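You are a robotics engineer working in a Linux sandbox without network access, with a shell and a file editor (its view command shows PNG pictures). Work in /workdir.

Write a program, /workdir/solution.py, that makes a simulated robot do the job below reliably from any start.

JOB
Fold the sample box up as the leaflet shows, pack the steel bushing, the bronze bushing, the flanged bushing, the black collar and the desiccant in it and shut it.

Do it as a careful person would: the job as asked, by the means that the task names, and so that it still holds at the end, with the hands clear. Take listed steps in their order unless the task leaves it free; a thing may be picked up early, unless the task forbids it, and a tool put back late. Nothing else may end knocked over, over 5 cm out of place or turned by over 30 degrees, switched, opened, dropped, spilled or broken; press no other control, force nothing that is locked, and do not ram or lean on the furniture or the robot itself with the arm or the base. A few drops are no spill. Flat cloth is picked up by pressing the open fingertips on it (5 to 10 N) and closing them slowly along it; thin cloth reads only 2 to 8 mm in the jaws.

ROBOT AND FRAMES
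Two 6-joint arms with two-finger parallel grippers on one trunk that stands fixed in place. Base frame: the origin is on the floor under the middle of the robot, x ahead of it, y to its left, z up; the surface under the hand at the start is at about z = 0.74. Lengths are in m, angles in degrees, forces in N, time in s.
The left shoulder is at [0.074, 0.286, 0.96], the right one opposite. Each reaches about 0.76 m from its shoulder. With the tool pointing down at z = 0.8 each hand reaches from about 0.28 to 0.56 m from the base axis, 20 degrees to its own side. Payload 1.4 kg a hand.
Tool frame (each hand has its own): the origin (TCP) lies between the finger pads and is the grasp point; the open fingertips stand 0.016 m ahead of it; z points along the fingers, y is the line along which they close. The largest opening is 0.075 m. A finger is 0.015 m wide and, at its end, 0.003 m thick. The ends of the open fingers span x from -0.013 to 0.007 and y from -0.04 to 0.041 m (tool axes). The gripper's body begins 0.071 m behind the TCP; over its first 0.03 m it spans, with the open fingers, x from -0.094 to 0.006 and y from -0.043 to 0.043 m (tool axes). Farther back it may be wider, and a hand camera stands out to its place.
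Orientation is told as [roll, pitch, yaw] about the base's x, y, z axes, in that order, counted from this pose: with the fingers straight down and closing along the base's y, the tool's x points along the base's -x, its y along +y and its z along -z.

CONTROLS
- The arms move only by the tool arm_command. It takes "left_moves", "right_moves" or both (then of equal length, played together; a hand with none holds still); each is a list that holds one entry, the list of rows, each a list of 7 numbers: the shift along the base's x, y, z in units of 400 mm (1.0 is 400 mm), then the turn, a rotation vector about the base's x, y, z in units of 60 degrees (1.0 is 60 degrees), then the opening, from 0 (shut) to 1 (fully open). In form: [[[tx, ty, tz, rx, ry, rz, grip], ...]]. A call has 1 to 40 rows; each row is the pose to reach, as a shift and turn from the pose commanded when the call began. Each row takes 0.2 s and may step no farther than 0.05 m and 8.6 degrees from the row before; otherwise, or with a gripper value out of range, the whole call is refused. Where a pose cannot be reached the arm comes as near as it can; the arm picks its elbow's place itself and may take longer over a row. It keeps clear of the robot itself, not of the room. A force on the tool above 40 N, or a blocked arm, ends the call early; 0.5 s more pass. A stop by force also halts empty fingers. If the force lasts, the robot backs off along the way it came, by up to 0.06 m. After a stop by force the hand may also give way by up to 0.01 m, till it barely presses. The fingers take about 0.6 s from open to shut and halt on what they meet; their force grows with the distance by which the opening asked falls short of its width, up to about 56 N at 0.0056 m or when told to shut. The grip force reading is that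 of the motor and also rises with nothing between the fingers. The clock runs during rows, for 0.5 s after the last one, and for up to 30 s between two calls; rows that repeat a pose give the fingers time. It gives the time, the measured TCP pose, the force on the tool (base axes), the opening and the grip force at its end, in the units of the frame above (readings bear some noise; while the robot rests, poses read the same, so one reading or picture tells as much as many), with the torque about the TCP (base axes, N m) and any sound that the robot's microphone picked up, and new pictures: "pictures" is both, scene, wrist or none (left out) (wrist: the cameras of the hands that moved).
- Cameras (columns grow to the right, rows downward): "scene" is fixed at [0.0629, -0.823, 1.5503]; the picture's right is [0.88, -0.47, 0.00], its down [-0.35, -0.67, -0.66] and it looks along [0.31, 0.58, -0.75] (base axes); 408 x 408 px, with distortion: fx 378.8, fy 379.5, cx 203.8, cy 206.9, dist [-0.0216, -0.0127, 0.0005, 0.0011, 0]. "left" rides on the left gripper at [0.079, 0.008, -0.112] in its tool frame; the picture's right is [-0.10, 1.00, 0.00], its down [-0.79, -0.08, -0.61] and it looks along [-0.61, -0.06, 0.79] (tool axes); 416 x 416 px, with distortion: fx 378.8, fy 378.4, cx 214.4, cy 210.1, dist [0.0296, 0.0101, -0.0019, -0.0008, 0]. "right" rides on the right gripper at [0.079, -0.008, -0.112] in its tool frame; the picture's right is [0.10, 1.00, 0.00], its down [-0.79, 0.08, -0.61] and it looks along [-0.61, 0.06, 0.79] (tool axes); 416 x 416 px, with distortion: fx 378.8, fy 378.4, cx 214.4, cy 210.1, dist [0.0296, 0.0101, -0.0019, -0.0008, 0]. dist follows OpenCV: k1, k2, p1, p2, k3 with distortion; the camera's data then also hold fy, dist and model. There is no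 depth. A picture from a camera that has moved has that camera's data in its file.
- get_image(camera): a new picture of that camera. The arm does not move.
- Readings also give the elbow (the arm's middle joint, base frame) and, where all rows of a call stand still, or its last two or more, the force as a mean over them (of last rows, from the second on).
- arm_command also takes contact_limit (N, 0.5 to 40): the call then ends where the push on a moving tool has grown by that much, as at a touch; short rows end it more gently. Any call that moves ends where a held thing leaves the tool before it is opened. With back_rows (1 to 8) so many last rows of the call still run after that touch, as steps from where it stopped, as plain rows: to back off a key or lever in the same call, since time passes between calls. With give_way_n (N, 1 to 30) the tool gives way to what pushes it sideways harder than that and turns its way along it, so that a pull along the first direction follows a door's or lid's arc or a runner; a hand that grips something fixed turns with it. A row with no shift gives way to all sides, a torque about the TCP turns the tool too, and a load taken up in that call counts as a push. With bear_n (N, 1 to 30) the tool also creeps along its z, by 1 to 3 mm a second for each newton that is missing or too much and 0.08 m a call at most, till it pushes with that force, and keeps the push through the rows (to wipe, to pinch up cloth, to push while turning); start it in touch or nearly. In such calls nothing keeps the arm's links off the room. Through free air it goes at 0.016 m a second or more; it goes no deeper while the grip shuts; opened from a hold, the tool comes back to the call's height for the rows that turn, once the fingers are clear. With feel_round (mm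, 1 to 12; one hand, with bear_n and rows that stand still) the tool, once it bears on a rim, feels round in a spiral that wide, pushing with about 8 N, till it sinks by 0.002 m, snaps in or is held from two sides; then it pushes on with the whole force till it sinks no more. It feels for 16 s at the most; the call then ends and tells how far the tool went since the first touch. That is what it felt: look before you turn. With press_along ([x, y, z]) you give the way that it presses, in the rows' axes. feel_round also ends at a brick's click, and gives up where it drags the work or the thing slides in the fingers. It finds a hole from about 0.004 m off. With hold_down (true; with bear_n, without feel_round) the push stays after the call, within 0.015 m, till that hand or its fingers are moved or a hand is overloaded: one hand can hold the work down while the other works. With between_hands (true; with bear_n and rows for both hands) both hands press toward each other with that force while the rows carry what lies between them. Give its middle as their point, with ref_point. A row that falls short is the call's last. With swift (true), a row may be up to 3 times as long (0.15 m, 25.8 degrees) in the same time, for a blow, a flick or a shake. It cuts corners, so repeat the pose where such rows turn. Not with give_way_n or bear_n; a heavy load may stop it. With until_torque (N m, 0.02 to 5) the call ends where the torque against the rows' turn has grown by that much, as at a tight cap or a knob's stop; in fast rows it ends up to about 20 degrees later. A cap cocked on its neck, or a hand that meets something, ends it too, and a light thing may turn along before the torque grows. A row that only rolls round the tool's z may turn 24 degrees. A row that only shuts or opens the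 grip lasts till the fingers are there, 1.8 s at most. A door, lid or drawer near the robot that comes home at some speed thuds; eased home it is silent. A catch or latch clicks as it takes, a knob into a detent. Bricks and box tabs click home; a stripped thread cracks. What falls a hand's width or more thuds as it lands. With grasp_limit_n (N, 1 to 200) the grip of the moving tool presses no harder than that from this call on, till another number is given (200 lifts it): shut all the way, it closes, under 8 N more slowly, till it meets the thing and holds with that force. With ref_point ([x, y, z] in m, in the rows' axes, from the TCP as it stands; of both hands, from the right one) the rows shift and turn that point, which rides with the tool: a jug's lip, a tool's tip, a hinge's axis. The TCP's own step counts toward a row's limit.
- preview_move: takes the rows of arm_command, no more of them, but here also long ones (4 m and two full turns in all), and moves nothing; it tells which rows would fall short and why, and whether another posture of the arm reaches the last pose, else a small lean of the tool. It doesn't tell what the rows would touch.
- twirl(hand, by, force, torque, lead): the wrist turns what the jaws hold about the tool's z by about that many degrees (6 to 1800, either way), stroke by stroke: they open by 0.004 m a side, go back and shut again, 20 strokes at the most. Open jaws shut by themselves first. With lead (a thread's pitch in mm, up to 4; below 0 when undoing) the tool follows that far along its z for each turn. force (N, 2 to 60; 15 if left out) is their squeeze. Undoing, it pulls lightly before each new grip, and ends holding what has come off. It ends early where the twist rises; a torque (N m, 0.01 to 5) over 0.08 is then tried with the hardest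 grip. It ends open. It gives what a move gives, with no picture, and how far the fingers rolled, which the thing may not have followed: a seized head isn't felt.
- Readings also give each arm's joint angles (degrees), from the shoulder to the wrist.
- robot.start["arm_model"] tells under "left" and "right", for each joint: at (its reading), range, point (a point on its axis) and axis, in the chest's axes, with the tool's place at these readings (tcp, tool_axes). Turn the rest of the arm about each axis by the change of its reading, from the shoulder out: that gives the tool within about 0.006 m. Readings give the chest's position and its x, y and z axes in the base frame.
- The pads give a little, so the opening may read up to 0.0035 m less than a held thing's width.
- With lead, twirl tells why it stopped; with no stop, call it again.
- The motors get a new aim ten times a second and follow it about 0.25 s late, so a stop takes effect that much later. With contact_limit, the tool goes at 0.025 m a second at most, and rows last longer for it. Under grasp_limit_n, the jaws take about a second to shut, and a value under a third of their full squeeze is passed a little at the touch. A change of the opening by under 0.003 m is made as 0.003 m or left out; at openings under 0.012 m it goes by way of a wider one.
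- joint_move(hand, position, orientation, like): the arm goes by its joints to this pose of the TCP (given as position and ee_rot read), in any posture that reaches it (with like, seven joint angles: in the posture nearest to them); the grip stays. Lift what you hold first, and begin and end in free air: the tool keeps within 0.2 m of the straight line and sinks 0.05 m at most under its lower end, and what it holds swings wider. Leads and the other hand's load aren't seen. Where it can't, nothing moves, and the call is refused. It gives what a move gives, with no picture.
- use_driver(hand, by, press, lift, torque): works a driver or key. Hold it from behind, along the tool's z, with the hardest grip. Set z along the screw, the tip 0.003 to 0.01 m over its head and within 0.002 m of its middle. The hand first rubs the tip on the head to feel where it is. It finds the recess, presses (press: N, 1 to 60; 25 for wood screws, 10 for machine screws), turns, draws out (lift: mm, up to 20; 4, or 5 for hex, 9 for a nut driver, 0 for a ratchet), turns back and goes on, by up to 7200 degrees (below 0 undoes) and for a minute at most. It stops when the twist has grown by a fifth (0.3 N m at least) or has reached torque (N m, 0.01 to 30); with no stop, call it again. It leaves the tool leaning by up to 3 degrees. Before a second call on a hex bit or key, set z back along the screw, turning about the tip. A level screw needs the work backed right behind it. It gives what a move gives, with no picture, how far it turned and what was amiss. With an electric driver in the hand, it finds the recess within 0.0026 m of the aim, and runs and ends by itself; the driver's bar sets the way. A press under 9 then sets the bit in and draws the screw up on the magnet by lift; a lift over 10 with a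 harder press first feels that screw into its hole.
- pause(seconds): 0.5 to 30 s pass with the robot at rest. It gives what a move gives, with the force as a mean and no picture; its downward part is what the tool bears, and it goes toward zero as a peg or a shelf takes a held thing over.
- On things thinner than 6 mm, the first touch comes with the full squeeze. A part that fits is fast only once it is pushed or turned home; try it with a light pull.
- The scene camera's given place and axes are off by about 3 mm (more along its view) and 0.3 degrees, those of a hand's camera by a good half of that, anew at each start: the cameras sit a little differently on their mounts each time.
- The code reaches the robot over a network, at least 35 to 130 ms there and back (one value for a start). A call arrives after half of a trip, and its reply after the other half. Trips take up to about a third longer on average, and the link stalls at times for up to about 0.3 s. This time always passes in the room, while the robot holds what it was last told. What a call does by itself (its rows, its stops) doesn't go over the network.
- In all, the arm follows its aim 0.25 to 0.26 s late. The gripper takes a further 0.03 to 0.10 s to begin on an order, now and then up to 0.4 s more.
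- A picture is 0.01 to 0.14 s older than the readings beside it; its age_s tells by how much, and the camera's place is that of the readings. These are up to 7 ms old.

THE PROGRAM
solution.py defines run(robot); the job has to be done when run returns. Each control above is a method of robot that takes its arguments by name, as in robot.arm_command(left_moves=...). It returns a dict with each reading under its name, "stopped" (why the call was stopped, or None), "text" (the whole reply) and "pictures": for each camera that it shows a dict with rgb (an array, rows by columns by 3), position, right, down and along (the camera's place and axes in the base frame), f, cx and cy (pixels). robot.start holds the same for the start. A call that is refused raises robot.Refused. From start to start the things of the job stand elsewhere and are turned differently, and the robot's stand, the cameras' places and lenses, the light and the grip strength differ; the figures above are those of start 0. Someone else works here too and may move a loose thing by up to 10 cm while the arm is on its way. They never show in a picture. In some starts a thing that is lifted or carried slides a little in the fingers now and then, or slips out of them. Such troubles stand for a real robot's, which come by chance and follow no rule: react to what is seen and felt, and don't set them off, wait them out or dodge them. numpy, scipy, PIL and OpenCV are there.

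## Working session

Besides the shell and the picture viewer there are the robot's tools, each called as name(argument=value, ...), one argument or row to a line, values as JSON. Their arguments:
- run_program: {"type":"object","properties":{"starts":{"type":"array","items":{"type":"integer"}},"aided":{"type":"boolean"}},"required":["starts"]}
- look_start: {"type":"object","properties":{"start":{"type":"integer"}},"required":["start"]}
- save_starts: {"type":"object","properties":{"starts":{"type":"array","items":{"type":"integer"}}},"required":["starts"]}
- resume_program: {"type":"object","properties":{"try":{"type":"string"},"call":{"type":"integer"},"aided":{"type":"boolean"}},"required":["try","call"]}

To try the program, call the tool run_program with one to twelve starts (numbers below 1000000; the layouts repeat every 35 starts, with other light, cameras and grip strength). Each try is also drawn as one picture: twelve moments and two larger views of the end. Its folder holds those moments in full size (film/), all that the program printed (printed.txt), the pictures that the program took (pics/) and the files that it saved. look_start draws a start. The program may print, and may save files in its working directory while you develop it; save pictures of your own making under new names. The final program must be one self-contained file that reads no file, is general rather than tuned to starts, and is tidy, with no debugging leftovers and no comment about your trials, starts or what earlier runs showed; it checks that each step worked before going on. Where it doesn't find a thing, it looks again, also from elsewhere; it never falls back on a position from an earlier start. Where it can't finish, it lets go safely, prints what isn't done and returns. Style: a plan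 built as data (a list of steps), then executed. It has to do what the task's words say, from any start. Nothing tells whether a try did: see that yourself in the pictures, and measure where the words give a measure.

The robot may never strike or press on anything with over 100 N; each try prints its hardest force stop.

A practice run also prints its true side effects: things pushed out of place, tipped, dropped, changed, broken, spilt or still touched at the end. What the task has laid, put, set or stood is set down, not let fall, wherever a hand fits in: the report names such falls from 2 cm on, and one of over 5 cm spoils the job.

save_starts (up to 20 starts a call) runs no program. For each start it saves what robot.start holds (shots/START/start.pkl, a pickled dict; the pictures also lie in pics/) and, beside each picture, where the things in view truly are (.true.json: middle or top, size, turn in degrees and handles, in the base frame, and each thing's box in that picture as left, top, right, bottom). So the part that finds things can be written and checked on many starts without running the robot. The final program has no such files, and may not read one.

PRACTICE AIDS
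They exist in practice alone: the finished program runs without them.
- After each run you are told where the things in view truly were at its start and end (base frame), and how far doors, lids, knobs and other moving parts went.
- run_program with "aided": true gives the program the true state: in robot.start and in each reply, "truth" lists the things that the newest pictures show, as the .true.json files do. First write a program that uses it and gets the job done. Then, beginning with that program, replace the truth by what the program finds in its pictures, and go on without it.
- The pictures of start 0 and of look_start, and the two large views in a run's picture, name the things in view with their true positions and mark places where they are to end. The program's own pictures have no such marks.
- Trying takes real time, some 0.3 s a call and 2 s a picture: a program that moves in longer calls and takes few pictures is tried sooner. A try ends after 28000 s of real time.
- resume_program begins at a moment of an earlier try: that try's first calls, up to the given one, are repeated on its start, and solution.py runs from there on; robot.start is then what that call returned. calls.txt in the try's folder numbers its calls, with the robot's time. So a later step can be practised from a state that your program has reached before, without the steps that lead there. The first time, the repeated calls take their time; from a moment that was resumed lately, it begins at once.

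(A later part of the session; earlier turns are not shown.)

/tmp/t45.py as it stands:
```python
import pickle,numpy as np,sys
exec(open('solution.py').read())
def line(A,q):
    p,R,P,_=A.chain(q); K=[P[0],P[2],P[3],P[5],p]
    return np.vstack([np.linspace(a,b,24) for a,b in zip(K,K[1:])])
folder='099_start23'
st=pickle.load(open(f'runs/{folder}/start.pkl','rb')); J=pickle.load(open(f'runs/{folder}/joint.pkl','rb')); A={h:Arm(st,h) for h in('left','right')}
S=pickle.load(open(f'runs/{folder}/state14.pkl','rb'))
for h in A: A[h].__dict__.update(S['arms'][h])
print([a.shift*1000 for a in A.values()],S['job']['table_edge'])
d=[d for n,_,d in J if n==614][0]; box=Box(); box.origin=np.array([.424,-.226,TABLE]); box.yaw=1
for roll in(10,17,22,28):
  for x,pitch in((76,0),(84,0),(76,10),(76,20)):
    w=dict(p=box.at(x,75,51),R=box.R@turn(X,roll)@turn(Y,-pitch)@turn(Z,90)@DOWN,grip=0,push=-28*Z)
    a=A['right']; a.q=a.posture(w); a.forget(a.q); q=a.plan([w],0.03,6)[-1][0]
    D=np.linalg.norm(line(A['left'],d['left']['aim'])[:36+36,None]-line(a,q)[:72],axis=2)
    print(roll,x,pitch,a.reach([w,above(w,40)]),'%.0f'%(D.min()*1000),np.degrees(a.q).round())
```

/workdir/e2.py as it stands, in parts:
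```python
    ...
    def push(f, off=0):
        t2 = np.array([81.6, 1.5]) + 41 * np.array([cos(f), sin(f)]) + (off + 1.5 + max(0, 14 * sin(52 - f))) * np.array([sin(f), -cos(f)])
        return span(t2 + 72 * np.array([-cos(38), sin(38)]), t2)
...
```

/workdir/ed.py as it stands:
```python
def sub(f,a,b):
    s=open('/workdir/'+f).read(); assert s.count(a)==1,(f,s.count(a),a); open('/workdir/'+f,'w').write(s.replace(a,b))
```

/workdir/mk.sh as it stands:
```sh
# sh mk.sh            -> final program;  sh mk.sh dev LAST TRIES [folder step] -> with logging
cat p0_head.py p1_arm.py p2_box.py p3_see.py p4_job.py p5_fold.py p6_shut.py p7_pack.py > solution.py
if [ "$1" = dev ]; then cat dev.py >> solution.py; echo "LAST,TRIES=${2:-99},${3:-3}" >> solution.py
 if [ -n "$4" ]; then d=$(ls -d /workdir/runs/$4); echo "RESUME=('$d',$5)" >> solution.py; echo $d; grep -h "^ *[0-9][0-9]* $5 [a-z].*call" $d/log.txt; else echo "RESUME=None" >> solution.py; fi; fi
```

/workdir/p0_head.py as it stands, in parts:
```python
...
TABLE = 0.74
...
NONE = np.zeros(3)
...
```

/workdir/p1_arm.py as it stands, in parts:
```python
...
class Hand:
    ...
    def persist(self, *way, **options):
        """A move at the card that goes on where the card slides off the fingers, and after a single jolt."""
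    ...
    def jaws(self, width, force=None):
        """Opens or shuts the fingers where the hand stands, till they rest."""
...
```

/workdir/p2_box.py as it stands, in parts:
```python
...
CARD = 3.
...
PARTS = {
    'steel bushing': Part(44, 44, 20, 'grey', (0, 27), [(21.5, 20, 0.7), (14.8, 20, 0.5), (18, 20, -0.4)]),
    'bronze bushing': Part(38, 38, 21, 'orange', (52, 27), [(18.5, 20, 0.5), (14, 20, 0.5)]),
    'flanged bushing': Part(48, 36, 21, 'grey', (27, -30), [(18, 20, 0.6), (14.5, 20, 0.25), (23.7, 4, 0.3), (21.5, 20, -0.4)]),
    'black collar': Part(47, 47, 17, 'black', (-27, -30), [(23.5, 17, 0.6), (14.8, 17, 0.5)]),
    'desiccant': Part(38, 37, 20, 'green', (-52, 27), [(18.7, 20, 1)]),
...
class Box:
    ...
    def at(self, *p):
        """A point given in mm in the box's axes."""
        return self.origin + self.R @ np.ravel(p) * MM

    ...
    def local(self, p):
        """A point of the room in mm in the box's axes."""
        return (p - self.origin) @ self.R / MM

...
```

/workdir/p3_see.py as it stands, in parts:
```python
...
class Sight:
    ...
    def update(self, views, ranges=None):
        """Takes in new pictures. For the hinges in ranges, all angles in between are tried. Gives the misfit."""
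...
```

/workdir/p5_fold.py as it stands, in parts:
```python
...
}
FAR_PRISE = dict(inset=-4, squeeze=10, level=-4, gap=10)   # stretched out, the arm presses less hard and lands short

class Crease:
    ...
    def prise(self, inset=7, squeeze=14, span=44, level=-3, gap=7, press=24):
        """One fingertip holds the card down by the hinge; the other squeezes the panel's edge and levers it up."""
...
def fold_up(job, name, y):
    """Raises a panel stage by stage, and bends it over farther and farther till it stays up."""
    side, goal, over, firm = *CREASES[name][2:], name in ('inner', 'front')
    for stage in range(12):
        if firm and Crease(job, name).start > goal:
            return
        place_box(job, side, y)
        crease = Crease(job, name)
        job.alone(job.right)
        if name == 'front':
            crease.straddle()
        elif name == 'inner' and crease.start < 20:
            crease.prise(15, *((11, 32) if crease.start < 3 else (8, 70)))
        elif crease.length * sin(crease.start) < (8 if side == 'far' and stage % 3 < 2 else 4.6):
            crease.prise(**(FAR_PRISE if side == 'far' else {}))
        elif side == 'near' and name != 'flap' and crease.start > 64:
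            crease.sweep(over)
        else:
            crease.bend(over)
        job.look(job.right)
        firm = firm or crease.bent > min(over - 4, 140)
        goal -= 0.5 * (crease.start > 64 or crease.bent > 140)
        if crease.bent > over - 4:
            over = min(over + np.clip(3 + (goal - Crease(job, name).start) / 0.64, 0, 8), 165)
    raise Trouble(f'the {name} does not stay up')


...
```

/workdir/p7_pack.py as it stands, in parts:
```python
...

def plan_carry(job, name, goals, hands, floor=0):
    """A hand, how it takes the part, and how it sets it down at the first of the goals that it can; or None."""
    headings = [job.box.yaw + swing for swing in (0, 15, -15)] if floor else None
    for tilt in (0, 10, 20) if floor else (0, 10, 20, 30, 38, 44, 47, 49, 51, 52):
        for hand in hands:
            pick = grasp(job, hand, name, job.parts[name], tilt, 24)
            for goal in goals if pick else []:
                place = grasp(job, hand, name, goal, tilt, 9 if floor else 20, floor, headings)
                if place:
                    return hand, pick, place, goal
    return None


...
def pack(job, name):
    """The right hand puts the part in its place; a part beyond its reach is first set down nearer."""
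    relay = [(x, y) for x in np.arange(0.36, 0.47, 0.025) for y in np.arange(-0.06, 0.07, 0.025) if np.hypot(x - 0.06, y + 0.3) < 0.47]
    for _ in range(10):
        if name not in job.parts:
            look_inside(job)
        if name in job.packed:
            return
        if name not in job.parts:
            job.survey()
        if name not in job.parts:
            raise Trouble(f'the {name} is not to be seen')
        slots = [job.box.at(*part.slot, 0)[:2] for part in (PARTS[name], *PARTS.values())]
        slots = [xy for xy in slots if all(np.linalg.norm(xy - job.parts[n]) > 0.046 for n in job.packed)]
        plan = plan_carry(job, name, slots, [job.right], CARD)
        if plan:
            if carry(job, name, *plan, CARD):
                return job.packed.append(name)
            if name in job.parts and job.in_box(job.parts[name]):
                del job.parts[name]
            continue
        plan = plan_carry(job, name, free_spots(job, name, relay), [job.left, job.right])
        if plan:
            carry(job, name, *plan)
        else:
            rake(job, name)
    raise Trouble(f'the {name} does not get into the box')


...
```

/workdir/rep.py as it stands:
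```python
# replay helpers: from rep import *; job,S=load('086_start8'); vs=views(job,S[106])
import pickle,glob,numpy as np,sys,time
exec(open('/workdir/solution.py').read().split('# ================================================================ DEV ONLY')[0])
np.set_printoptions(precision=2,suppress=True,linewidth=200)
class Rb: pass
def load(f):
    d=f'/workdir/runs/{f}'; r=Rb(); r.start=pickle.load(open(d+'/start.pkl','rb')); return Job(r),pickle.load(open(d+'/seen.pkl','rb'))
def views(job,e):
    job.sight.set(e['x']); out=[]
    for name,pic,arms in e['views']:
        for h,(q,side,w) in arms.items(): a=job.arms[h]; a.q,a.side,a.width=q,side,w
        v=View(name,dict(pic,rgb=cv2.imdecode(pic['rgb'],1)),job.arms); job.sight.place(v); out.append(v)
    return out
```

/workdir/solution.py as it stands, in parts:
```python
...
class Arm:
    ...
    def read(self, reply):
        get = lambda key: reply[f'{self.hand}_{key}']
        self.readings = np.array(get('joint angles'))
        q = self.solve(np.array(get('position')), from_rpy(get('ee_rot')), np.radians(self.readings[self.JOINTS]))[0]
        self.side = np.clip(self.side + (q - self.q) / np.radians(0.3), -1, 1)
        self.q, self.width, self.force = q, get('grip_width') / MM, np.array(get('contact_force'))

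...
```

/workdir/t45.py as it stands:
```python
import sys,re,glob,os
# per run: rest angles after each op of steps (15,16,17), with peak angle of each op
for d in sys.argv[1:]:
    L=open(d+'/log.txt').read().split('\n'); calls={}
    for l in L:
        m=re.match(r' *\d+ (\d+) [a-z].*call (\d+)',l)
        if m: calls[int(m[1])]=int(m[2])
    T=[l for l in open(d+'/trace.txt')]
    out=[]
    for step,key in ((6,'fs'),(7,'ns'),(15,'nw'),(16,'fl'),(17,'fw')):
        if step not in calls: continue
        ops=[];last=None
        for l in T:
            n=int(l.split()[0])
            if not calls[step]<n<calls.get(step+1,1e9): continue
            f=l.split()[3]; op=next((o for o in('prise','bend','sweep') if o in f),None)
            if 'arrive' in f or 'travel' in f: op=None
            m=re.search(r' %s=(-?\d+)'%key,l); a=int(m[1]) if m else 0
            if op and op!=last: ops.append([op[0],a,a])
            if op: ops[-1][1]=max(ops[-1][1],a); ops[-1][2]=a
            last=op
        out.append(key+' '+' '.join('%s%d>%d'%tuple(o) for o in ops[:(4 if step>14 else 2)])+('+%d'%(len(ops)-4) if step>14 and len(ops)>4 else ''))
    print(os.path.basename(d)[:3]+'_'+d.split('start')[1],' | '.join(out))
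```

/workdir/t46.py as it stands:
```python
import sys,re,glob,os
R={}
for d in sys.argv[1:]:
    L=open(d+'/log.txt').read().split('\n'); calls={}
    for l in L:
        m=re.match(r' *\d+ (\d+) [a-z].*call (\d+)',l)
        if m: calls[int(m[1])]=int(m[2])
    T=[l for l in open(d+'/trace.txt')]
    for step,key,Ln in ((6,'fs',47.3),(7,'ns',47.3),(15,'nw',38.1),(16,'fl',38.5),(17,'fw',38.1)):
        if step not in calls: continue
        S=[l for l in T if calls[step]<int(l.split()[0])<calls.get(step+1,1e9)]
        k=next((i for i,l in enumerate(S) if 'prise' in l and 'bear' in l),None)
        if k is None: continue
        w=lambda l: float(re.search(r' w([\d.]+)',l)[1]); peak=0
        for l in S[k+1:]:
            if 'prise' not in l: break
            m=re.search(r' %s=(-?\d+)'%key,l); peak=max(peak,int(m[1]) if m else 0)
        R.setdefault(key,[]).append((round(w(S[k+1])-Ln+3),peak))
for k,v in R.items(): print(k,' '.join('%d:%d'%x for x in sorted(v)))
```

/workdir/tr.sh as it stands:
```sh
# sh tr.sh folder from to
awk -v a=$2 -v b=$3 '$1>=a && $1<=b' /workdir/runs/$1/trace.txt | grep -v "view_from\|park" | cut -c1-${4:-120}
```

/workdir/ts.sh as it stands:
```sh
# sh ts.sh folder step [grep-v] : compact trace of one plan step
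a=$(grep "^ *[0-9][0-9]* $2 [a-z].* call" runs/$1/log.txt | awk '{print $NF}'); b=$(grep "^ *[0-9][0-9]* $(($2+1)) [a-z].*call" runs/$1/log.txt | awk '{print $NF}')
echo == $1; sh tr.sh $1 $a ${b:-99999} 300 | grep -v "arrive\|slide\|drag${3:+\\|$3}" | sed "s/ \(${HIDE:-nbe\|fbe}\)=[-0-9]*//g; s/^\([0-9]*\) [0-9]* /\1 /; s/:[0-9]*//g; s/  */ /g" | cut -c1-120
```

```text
truly, at the end (base frame, m): sample box middle [0.392, -0.292, 0.741], turned -179.0 degrees; steel bushing middle [0.323, 0.039, 0.75], turned -56.0 degrees; sample box inside top [0.392, -0.293, 0.743], turned -179.0 degrees; bronze bushing middle [0.478, 0.116, 0.75], turned 13.0 degrees; desiccant middle [0.665, 0.015, 0.75], turned 141.0 degrees; sample box right back ear middle [0.274, -0.399, 0.742], turned to 0.2 degrees (shut 90.0, open 0.0); sample box right lid wing middle [0.286, -0.502, 0.742], turned to 0.1 degrees (shut 90.0, open 0.0); sample box back wall middle [0.394, -0.397, 0.742], turned to 0.0 degrees (shut 90.0, open 0.0); sample box right side middle [0.271, -0.294, 0.742], turned to 0.2 degrees (shut 90.0, open 0.0); sample box lid middle [0.396, -0.497, 0.742], turned to -0.1 degrees (shut 90.0, open 0.0); sample box lid flap middle [0.398, -0.592, 0.741], turned to 0.0 degrees (shut 90.0, open 0.0); sample box left back ear middle [0.514, -0.394, 0.742], turned to 1.0 degrees (shut 90.0, open 0.0); sample box left lid wing middle [0.506, -0.498, 0.742], turned to 0.1 degrees (shut 90.0, open 0.0); sample box right front ear middle [0.269, -0.187, 0.742], turned to 0.3 degrees (shut 90.0, open 0.0); sample box front wall middle [0.389, -0.186, 0.742], turned to 0.2 degrees (shut 90.0, open 0.0); sample box left side middle [0.512, -0.289, 0.742], turned to 0.0 degrees (shut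 90.0, open 0.0)
truly, parts that move: sample box right side turns from 90 (shut) to 0 (open) degrees: 0 at the start, 0 to 0.3 on the way, 0.2 at the end; sample box right front ear turns from 90 (shut) to 0 (open) degrees: -0 at the start, -0 to 0.3 on the way, 0.3 at the end; sample box front wall turns from 90 (shut) to 0 (open) degrees: -0 at the start, -0 to 0.3 on the way, 0.2 at the end; sample box wall top turns from 90 (shut) to 0 (open) degrees: -0 at the start, -0 to 0.1 on the way, -0 at the end; sample box right back ear turns from 90 (shut) to 0 (open) degrees: 0 at the start, 0 to 0.3 on the way, 0.2 at the end; sample box inner wall turns from 90 (shut) to 0 (open) degrees: 0 at the start, 0 to 0.1 on the way, -0 at the end; sample box back wall turns from 90 (shut) to 0 (open) degrees: -0 at the start, -0 to 0.1 on the way, 0 at the end; sample box left side turns from 90 (shut) to 0 (open) degrees: 0 at the start, 0 to 0.4 on the way, 0 at the end
6: the far side does not stay up
6: the far side does not stay up
6: the far side does not stay up
FAILED 6 fold up the far side
t2361 cpu64 |392 -292 1.1 0|

start 44: the program ran to its end; ended at 2439 s after 928 calls; force stops 2, the hardest at 40 N; side effects: none; picture: runs/110_start44/film.png
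truly, at the start (base frame, m): sample box middle [0.409, -0.196, 0.741], turned 168.0 degrees; steel bushing middle [0.327, 0.036, 0.75], turned 91.0 degrees; sample box inside top [0.409, -0.198, 0.743], turned 168.0 degrees; bronze bushing middle [0.4, 0.209, 0.75], turned -38.0 degrees; flanged bushing middle [0.299, 0.121, 0.75], turned -20.0 degrees; black collar middle [0.428, 0.039, 0.748], turned 64.0 degrees; desiccant middle [0.539, 0.016, 0.75], turned 130.0 degrees; sample box right side middle [0.291, -0.172, 0.741], turned to 0.0 degrees (shut 90.0, open 0.0); sample box right front ear middle [0.313, -0.067, 0.741], turned to -0.0 degrees (shut 90.0, open 0.0); sample box front wall middle [0.43, -0.093, 0.741], turned to -0.0 degrees (shut 90.0, open 0.0); sample box wall top middle [0.435, -0.066, 0.741], turned to -0.0 degrees (shut 90.0, open 0.0); sample box inner wall middle [0.441, -0.041, 0.741], turned to 0.0 degrees (shut 90.0, open 0.0); sample box back wall middle [0.388, -0.299, 0.741], turned to -0.0 degrees (shut 90.0, open 0.0); sample box left side middle [0.527, -0.22, 0.741], turned to 0.0 degrees (shut 90.0, open 0.0); sample box left front ear middle [0.548, -0.115, 0.741], turned to -0.0 degrees (shut 90.0, open 0.0); sample box right lid wing middle [0.259, -0.378, 0.741], turned to 0.0 degrees (shut 90.0, open 0.0)
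truly, at the end (base frame, m): sample box middle [0.381, -0.221, 0.741], turned 179.0 degrees; bronze bushing middle [0.437, -0.2, 0.753], turned -115.0 degrees; black collar middle [0.353, -0.252, 0.751], turned -85.0 degrees; desiccant middle [0.333, -0.194, 0.753], turned 70.0 degrees; sample box right back ear middle [0.309, -0.298, 0.765], turned to 89.5 degrees (shut 90.0, open 0.0); sample box back wall middle [0.379, -0.304, 0.765], turned to 88.4 degrees (shut 90.0, open 0.0); sample box lid middle [0.381, -0.228, 0.785], turned to 94.0 degrees (shut 90.0, open 0.0); sample box left back ear middle [0.449, -0.301, 0.765], turned to 89.5 degrees (shut 90.0, open 0.0); sample box right lid wing middle [0.288, -0.223, 0.767], turned to 87.7 degrees (shut 90.0, open 0.0); sample box right side middle [0.284, -0.219, 0.765], turned to 89.6 degrees (shut 90.0, open 0.0); sample box left side middle [0.478, -0.223, 0.765], turned to 89.6 degrees (shut 90.0, open 0.0); sample box wall top middle [0.383, -0.143, 0.788], turned to 91.3 degrees (shut 90.0, open 0.0); sample box front wall middle [0.383, -0.139, 0.765], turned to 89.4 degrees (shut 90.0, open 0.0)
truly, parts that move: sample box right side turns from 90 (shut) to 0 (open) degrees: 0 at the start, 0 to 142.7 on the way, 89.6 at the end; sample box right front ear turns from 90 (shut) to 0 (open) degrees: -0 at the start, -7.3 to 140 on the way, 89.6 at the end; sample box front wall turns from 90 (shut) to 0 (open) degrees: -0 at the start, -1 to 90.7 on the way, 89.4 at the end; sample box wall top turns from 90 (shut) to 0 (open) degrees: -0 at the start, -0.1 to 94.6 on the way, 91.3 at the end; sample box inner wall turns from 90 (shut) to 0 (open) degrees: 0 at the start, -0.1 to 108.6 on the way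, 87.8 at the end; sample box back wall turns from 90 (shut) to 0 (open) degrees: -0 at the start, -0.4 to 90.5 on the way, 88.4 at the end; sample box left side turns from 90 (shut) to 0 (open) degrees: 0 at the start, 0 to 146.2 on the way, 89.6 at the end; sample box left front ear turns from 90 (shut) to 0 (open) degrees: -0 at the start, -23.6 to 138.6 on the way, 89.6 at the end
t2439 cpu67 |381 -221 -1.3 0| fr=89 top=91 in=88 bk=88 lid=94 fl=86 ns=90 nfe=90 nbe=90 nw=88 fs=90 ffe=90 fbe=90 fw=88
```

```bash
cd /workdir; python t45.py runs/110_start* | sed 's/| ns.*| fw/| fw/'; python t46.py runs/110_start* | grep "^f[sw]"; H='ns\|nfe\|ffe\|nbe\|fbe\|fr\|top\|in\|nw\|fl'; HIDE="$H" sh ts.sh 110_start35 6 | grep prise | sed -n '2,6p';  HIDE="$H" sh ts.sh 110_start69 6 | grep prise | sed -n '2,6p'; HIDE="$H\|fs" sh ts.sh 110_start32 17 | grep prise | sed -n '2,6p'; for s in 31 68; do sed -n '/ 24 pack/,$p' runs/110_start$s/log.txt | cut -c1-100 | head -9; done; grep -A3 " 20 pack" runs/110_start54/log.txt | cut -c1-120
```

```text
110_31 fs p13>0 p13>0 | fw p14>0 p20>4 p50>21 b144>86
110_32 fs p0>0 p48>20 | fw p14>0 p14>0 p0>0 p0>0+32
110_35 fs p0>0 p0>0
110_38 fs p48>20 b140>84 | fw p0>0 p27>8 b53>28 b144>86
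110_42 fs p15>0 p48>20 | fw p21>6 p51>22 b144>86
110_44 fs p48>20 b138>82 | fw p49>21 b144>86
110_54 fs p48>20 b138>82 | fw p49>20 b143>86
110_60 fs p48>20 b138>83 | fw p14>0 p14>3 p50>21 b144>86
110_68 fs p20>4 p48>20 | fw p14>0 p14>0 p48>20 b144>86
110_69 fs p0>0 p0>0
fs -7:0 -6:48 -5:0 -5:15 -4:48 -3:0 -3:13 -3:20 -3:48 -3:48
fw -3:0 -1:14 -1:14 -1:14 -1:14 -1:21 -1:49 0:49
94 r prise [125 1 24] w53.1 g0 [2 0 0] |381 -292 -11.3 0| 
95 r prise/bear [126 0 12] w52.5 g0 [-2 1 26] |381 -292 -11.3 0| 
96 r prise [124 2 13] w41.3 g12 [ 0 -2 20] |384 -292 -11.6 0| 
97 r prise [115 1 17] w35.0 g0 [ 4 -1 13] |384 -292 -11.4 0| 
98 r prise [152 2 81] w74.6 g0 [-5 0 2] |382 -292 -10.9 0| 
106 r prise [121 -2 24] w52.9 g0 [3 0 0] |402 -284 6.6 0| 
107 r prise/bear [123 0 12] w52.5 g0 [-2 0 25] |402 -284 6.6 0| 
108 r prise [122 1 13] w37.7 g2 [ 3 0 20] |403 -283 6.5 0| 
109 r prise [114 1 21] w36.6 g0 [ 6 1 12] |403 -283 6.6 0| 
110 r prise [149 -1 87] w75.1 g0 [-5 0 1] |400 -284 6.8 0| 
695 r prise [ 116 -216 22] w44.5 g0 [-1 0 -2] |375 -233 0.3 0|
696 r prise/bear [ 117 -215 14] w44.1 g0 [-4 1 26] |375 -233 0.3 0|
697 r prise [ 115 -215 14] w33.7 g13 [ 4 1 22] |377 -233 0.5 0|
698 r prise [ 109 -214 15] w33.7 g12 [ 6 0 13] |376 -233 0.6 0| fw=14
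699 r prise [ 105 -214 14] w27.2 g0 [ 5 1 12] |377 -233 0.5 0|
2766 24 pack the desiccant call 1074 
2773   part#128 l desic -3,1 moved 2
2793   part#129 l desic -2,0 moved 3
2796   part#130 l desic -3,-2 moved 1
2812   part#131 l desic -5,-2 moved 4
2815   part#132 l desic -2,-1 moved 2
2832   part#133 l desic -2,-1 moved 1
2835   part#134 l desic -2,-2 moved 0
2851   part#135 l desic -2,-1 moved 2
2447 24 pack the desiccant call 929 
2455   part#105 l desic -1,0 moved 3
2474   part#106 l desic -1,-1 moved 5
2477   part#107 l desic -1,-1 moved 0
2494   part#108 l desic -1,-1 moved 2
2497   part#109 l desic -1,-2 moved 1
2515   part#110 l desic -1,-1 moved 4
2518   part#111 l desic -2,-2 moved 1
2535   part#112 l desic -1,-1 moved 1
2177 20 pack the steel bushing call 765 
2185   part#85 r steel 1,1 moved 13
2189   part#86 r steel 2,0 moved 1
2207   cut ['f', 'pack', 'carry'] stopped in row 1 (right hand): the force on the tool passed its limit at 40 N (the rea
```

```bash
cd /workdir && for s in 31 68 54; do sed -n '/ 20 pack/,/ 22 pack/p' runs/110_start$s/log.txt | grep -v "see#" | cut -c1-90 | head -12; done; grep -B3 -A2 "force on the tool" runs/110_start31/log.txt | cut -c1-100 | tail -6; python - <<'E'
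import pickle
for s in (31,68,54):
    S=pickle.load(open(f'/workdir/runs/110_start{s}/seen.pkl','rb')); last=None
    for k,e in enumerate(S):
        if 'parts' in e and 'steel bushing' in e['parts']:
            p=(e['parts']['steel bushing'][0][:2]*1000).round()
            if last is None or abs(p-last).max()>1: print(s,k,round(e['t']),p,end=' | ')
            last=p
    print()
E
```

```text
2559 20 pack the steel bushing call 942 
2566   part#113 r steel -1,2 moved 1
2587   part#114 r steel -2,0 moved 10
2588 21 pack the bronze bushing call 960 
2598   part#115 l bronz -1,0 moved 9
2603   part#116 l bronz -1,0 moved 0
2622   part#117 l bronz -3,1 moved 3
2631   part#118 r bronz -2,-1 moved 2
2650   part#119 r bronz -1,0 moved 1
2651 22 pack the flanged bushing call 1000 
2274 20 pack the steel bushing call 819 
2281   part#93 r steel 1,2 moved 1
2302   part#94 r steel -1,0 moved 10
2304 21 pack the bronze bushing call 837 
2313   part#95 l bronz -1,0 moved 1
2332   part#96 l bronz 0,0 moved 5
2342   part#97 r bronz -1,-1 moved 1
2360   part#98 r bronz -1,0 moved 2
2361 22 pack the flanged bushing call 874 
2177 20 pack the steel bushing call 765 
2185   part#85 r steel 1,1 moved 13
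2189   part#86 r steel 2,0 moved 1
2207   cut ['f', 'pack', 'carry'] stopped in row 1 (right hand): the force on the tool pas
2207   TROUBLE stopped in row 1 (right hand): the force on the tool passed its limit at 40
2246   parts#88 r3 steel:- bronz:- flang:- black:- desic:-
2260   parts#89 l1 steel:-4,7 bronz:-5,3 flang:-4,6 black:- desic:-
2264   parts#90 l2 steel:-4,7 bronz:-5,3 flang:-4,6 black:- desic:-
2269   parts#91 l3 steel:-4,7 bronz:-5,3 flang:-4,6 black:- desic:-
2273   parts#92 l4 steel:-3,-1 bronz:-5,3 flang:-1,0 black:-4,-2 desic:-
2277   parts#93 l5 steel:-3,-1 bronz:-6,4 flang:-1,0 black:-4,-2 desic:-
2286   parts#94 l6 steel:0,-1 bronz:-6,4 flang:-1,-3 black:-4,-2 desic:-
2870   part#137 l desic -2,0 moved 0
2873   part#138 l desic -2,0 moved 0
2889   cut ['f', 'pack', 'carry'] stopped in row 1 (left hand): the force on the tool passed its lim
2889   TROUBLE stopped in row 1 (left hand): the force on the tool passed its limit at 40 N (the rea
2913   see#139 r3 mis0.01  d-2,-1,0.3
2928   parts#140 r3 steel:-1,-1 bronz:-1,-1 flang:-1,-1 black:-2,-1 desic:-
31 11 236 [407. 137.] | 31 114 2588 [ 389. -204.] | 
68 5 169 [371. 169.] | 68 94 2302 [ 397. -206.] | 
54 5 164 [631. -86.] | 54 88 2246 [357. -64.] | 54 98 2334 [ 398. -209.] | 
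```

```bash
cd /workdir && awk '$2>=2196 && $2<=2212' runs/110_start54/trace.txt | cut -d'|' -f1 | cut -c1-100; awk '$2>=2882 && $2<=2892' runs/110_start31/trace.txt | cut -d'|' -f1 | cut -c1-100; grep -n "hand.jaws(part.waist + (9\|hand.persist(dict(place\|hand.persist(above(place, 62" solution.py; grep -h -A0 "force on the tool" runs/110_start54/log.txt | tail -1 | cut -c1-260
```

```text
776 2196 r carry:1646/jaws:326 [235 149  19] w43.4 g36 [-6 -3  3] 
777 2197 r pinch:334/jaws:326 [235 149  19] w43.4 g36 [-5 -2  2] 
778 2202 r carry:1653/travel:306 [-42 162  45] w43.2 g36 [ 4  3 -3] 
779 2203 r carry:1653/travel:306 [-39 167  50] w43.2 g36 [ 0  0 -4] 
780 2205 r pack:1733/carry:1654 [-44 162  18] w43.4 g36 [0 1 2] 
781 2206 r pack:1733/carry:1654 [-40 163  20] w43.4 g36 [ 1  0 -4] 
782 2207 r pack:1733/carry:1661 [-39 163  17] w43.4 g37 [-2 -2  8] 
783 2208 r carry:1662/jaws:326 [-41 162  12] w64.2 g0 [-2 -1  4] 
784 2209 r let_go:1036 [-39 160  12] w74.9 g0 [ 0 -2  5] 
785 2210 r let_go:1037 [-50 150  72] w74.9 g0 [2 2 1] 
786 2211 r park:876/travel:304 [-56 145  95] w74.9 g0 [ 0  0 -1] 
1170 2884 l carry:1653/travel:306 [-38 157  59] w36.6 g34 [ 6 -8 -1] 
1171 2884 l carry:1653/travel:306 [-36 155  64] w36.6 g34 [ 3 -4 -2] 
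1172 2886 l pack:1733/carry:1654 [-37 154  32] w36.6 g34 [0 0 2] 
1173 2887 l pack:1733/carry:1654 [-37 155  32] w36.6 g34 [-5  6  1] 
1174 2888 l pack:1733/carry:1661 [-38 155  27] w36.6 g34 [-6  8  5] 
1175 2889 l carry:1662/jaws:326 [-38 157  21] w56.6 g0 [ 0 -1  2] 
1176 2890 l let_go:1036 [-37 158  21] w72.6 g0 [-3  4  2] 
1177 2892 l let_go:1037 [-36 157  78] w72.6 g0 [ 0  1 -3] 
1178 2892 l park:876/travel:304 [-38 160 100] w72.6 g0 [ 0  1 -2] 
1661:    hand.persist(dict(place, push=-1.5 * Z, at=0, rows=3))
1662:    hand.jaws(part.waist + (9 if floor else 20))
1663:    hand.persist(above(place, 62 if floor else 40, rough=True, rows=4))
2207   TROUBLE stopped in row 1 (right hand): the force on the tool passed its limit at 40 N (the readings are from after the stop); the commanded pose is now the measured one
```

```bash
cd /workdir && cat > e.py <<'E'
from ed import sub
f='p7_pack.py'
sub(f,"""        slots = [job.box.at(*part.slot, 0)[:2] for part in (PARTS[name], *PARTS.values())]
        slots = [xy for xy in slots if all(np.linalg.norm(xy - job.parts[n]) > 0.046 for n in job.packed)]
        plan = plan_carry(job, name, slots, [job.right], CARD)
""","""        plan = plan_carry(job, name, free_slots(job, name), [job.right], CARD)
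""")
sub(f,"""def plan_carry(job""","""def free_slots(job, name):
    \"\"\"Places in the box that are clear of the packed parts and of the way of wings and flap, nearest to the part's own first.\"\"\"
    radius, own = PARTS[name].diameter / 2, np.array(PARTS[name].slot)
    spots = own + 4 * np.mgrid[-28:29, -20:21].reshape(2, -1).T
    gaps = [np.linalg.norm(spots - job.box.local([*job.parts[n], TABLE])[:2], axis=1) - PARTS[n].diameter / 2 for n in job.packed]
    room = np.min([*gaps, 86 - np.abs(spots[:, 0]), 72 - np.abs(spots[:, 1] + 8)], 0) - radius
    order = np.argsort(np.linalg.norm(spots - own, axis=1) - 5 * np.minimum(room, 6))
    return [job.box.at(*spots[k], 0)[:2] for k in order if room[k] > 2][:24]


def plan_carry(job""")
sub(f,"""    hand.persist(dict(place, push=-1.5 * Z, at=0, rows=3))
    hand.jaws(part.waist + (9 if floor else 20))
""","""    hand.persist(dict(place, push=-1.5 * Z, at=0, rows=3), dict(rows=2), dict(push=NONE, rows=2))
    hand.persist(dict(grip=part.waist + (9 if floor else 20), rows=5))
""")
f='p5_fold.py'
sub(f,"FAR_PRISE = dict(inset=-4, squeeze=10, level=-4, gap=10)   # stretched out, the arm presses less hard and lands short",
      "AT_HINGE = dict(inset=-3, squeeze=10, level=-4, gap=10)    # a stretched arm presses too weakly to hold the card by friction alone")
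sub(f,"crease.prise(**(FAR_PRISE if side == 'far' else {}))","crease.prise(**(AT_HINGE if side == 'far' and crease.start > 3.5 else {}))")
E
python e.py; sh mk.sh; cat > t49.py <<'E'
from rep import *
for f in ('110_start31','110_start68'):
    job,S=load(f); st=pickle.load(open(f'runs/{f}/state24.pkl','rb'))
    for h,a in job.arms.items(): a.__dict__.update(st['arms'][h])
    job.box.__dict__.update(st['box']); job.__dict__.update(st['job'])
    print({n[:5]:job.box.local([*xy,TABLE])[:2].round() for n,xy in job.parts.items()})
    job.parts['desiccant']=np.array([0.36,-0.06]); t=time.time(); sl=free_slots(job,'desiccant')
    p=plan_carry(job,'desiccant',sl,[job.right],CARD); print([job.box.local([*x,TABLE])[:2].round() for x in sl[:3]],p and job.box.local([*p[3],TABLE]).round(),time.time()-t)
    job.packed=[]; 
    for n in PARTS:
        x=free_slots(job,n)[0]; print(job.box.local([*x,TABLE])[:2].round(),end=''); job.parts[n]=x; job.packed.append(n)
E
python t49.py
```

```text
{'desic': array([-24., 435.]), 'steel': array([-9., 23.]), 'bronz': array([54., 27.]), 'flang': array([ 34., -31.]), 'black': array([-33., -28.])}
[array([-56.,  27.]), array([-56.,  31.]), array([-56.,  23.])] [-56.  27.   0.] 0.024389028549194336
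[ 0. 27.][52. 27.][ 27. -30.][-27. -30.][-52.  27.]{'desic': array([ -8., 312.]), 'steel': array([-10.,  23.]), 'bronz': array([55., 26.]), 'flang': array([ 25., -31.]), 'black': array([-35., -31.])}
[array([-56.,  31.]), array([-60.,  27.]), array([-56.,  27.])] [-56.  31.   0.] 0.023163318634033203
[-0. 27.][52. 27.][ 27. -30.][-27. -30.][-52.  27.]
```

```bash
cd /workdir
sh mk.sh dev 99 3 && python -c "import ast;ast.parse(open('solution.py').read())"
```

```text
(no output)
```

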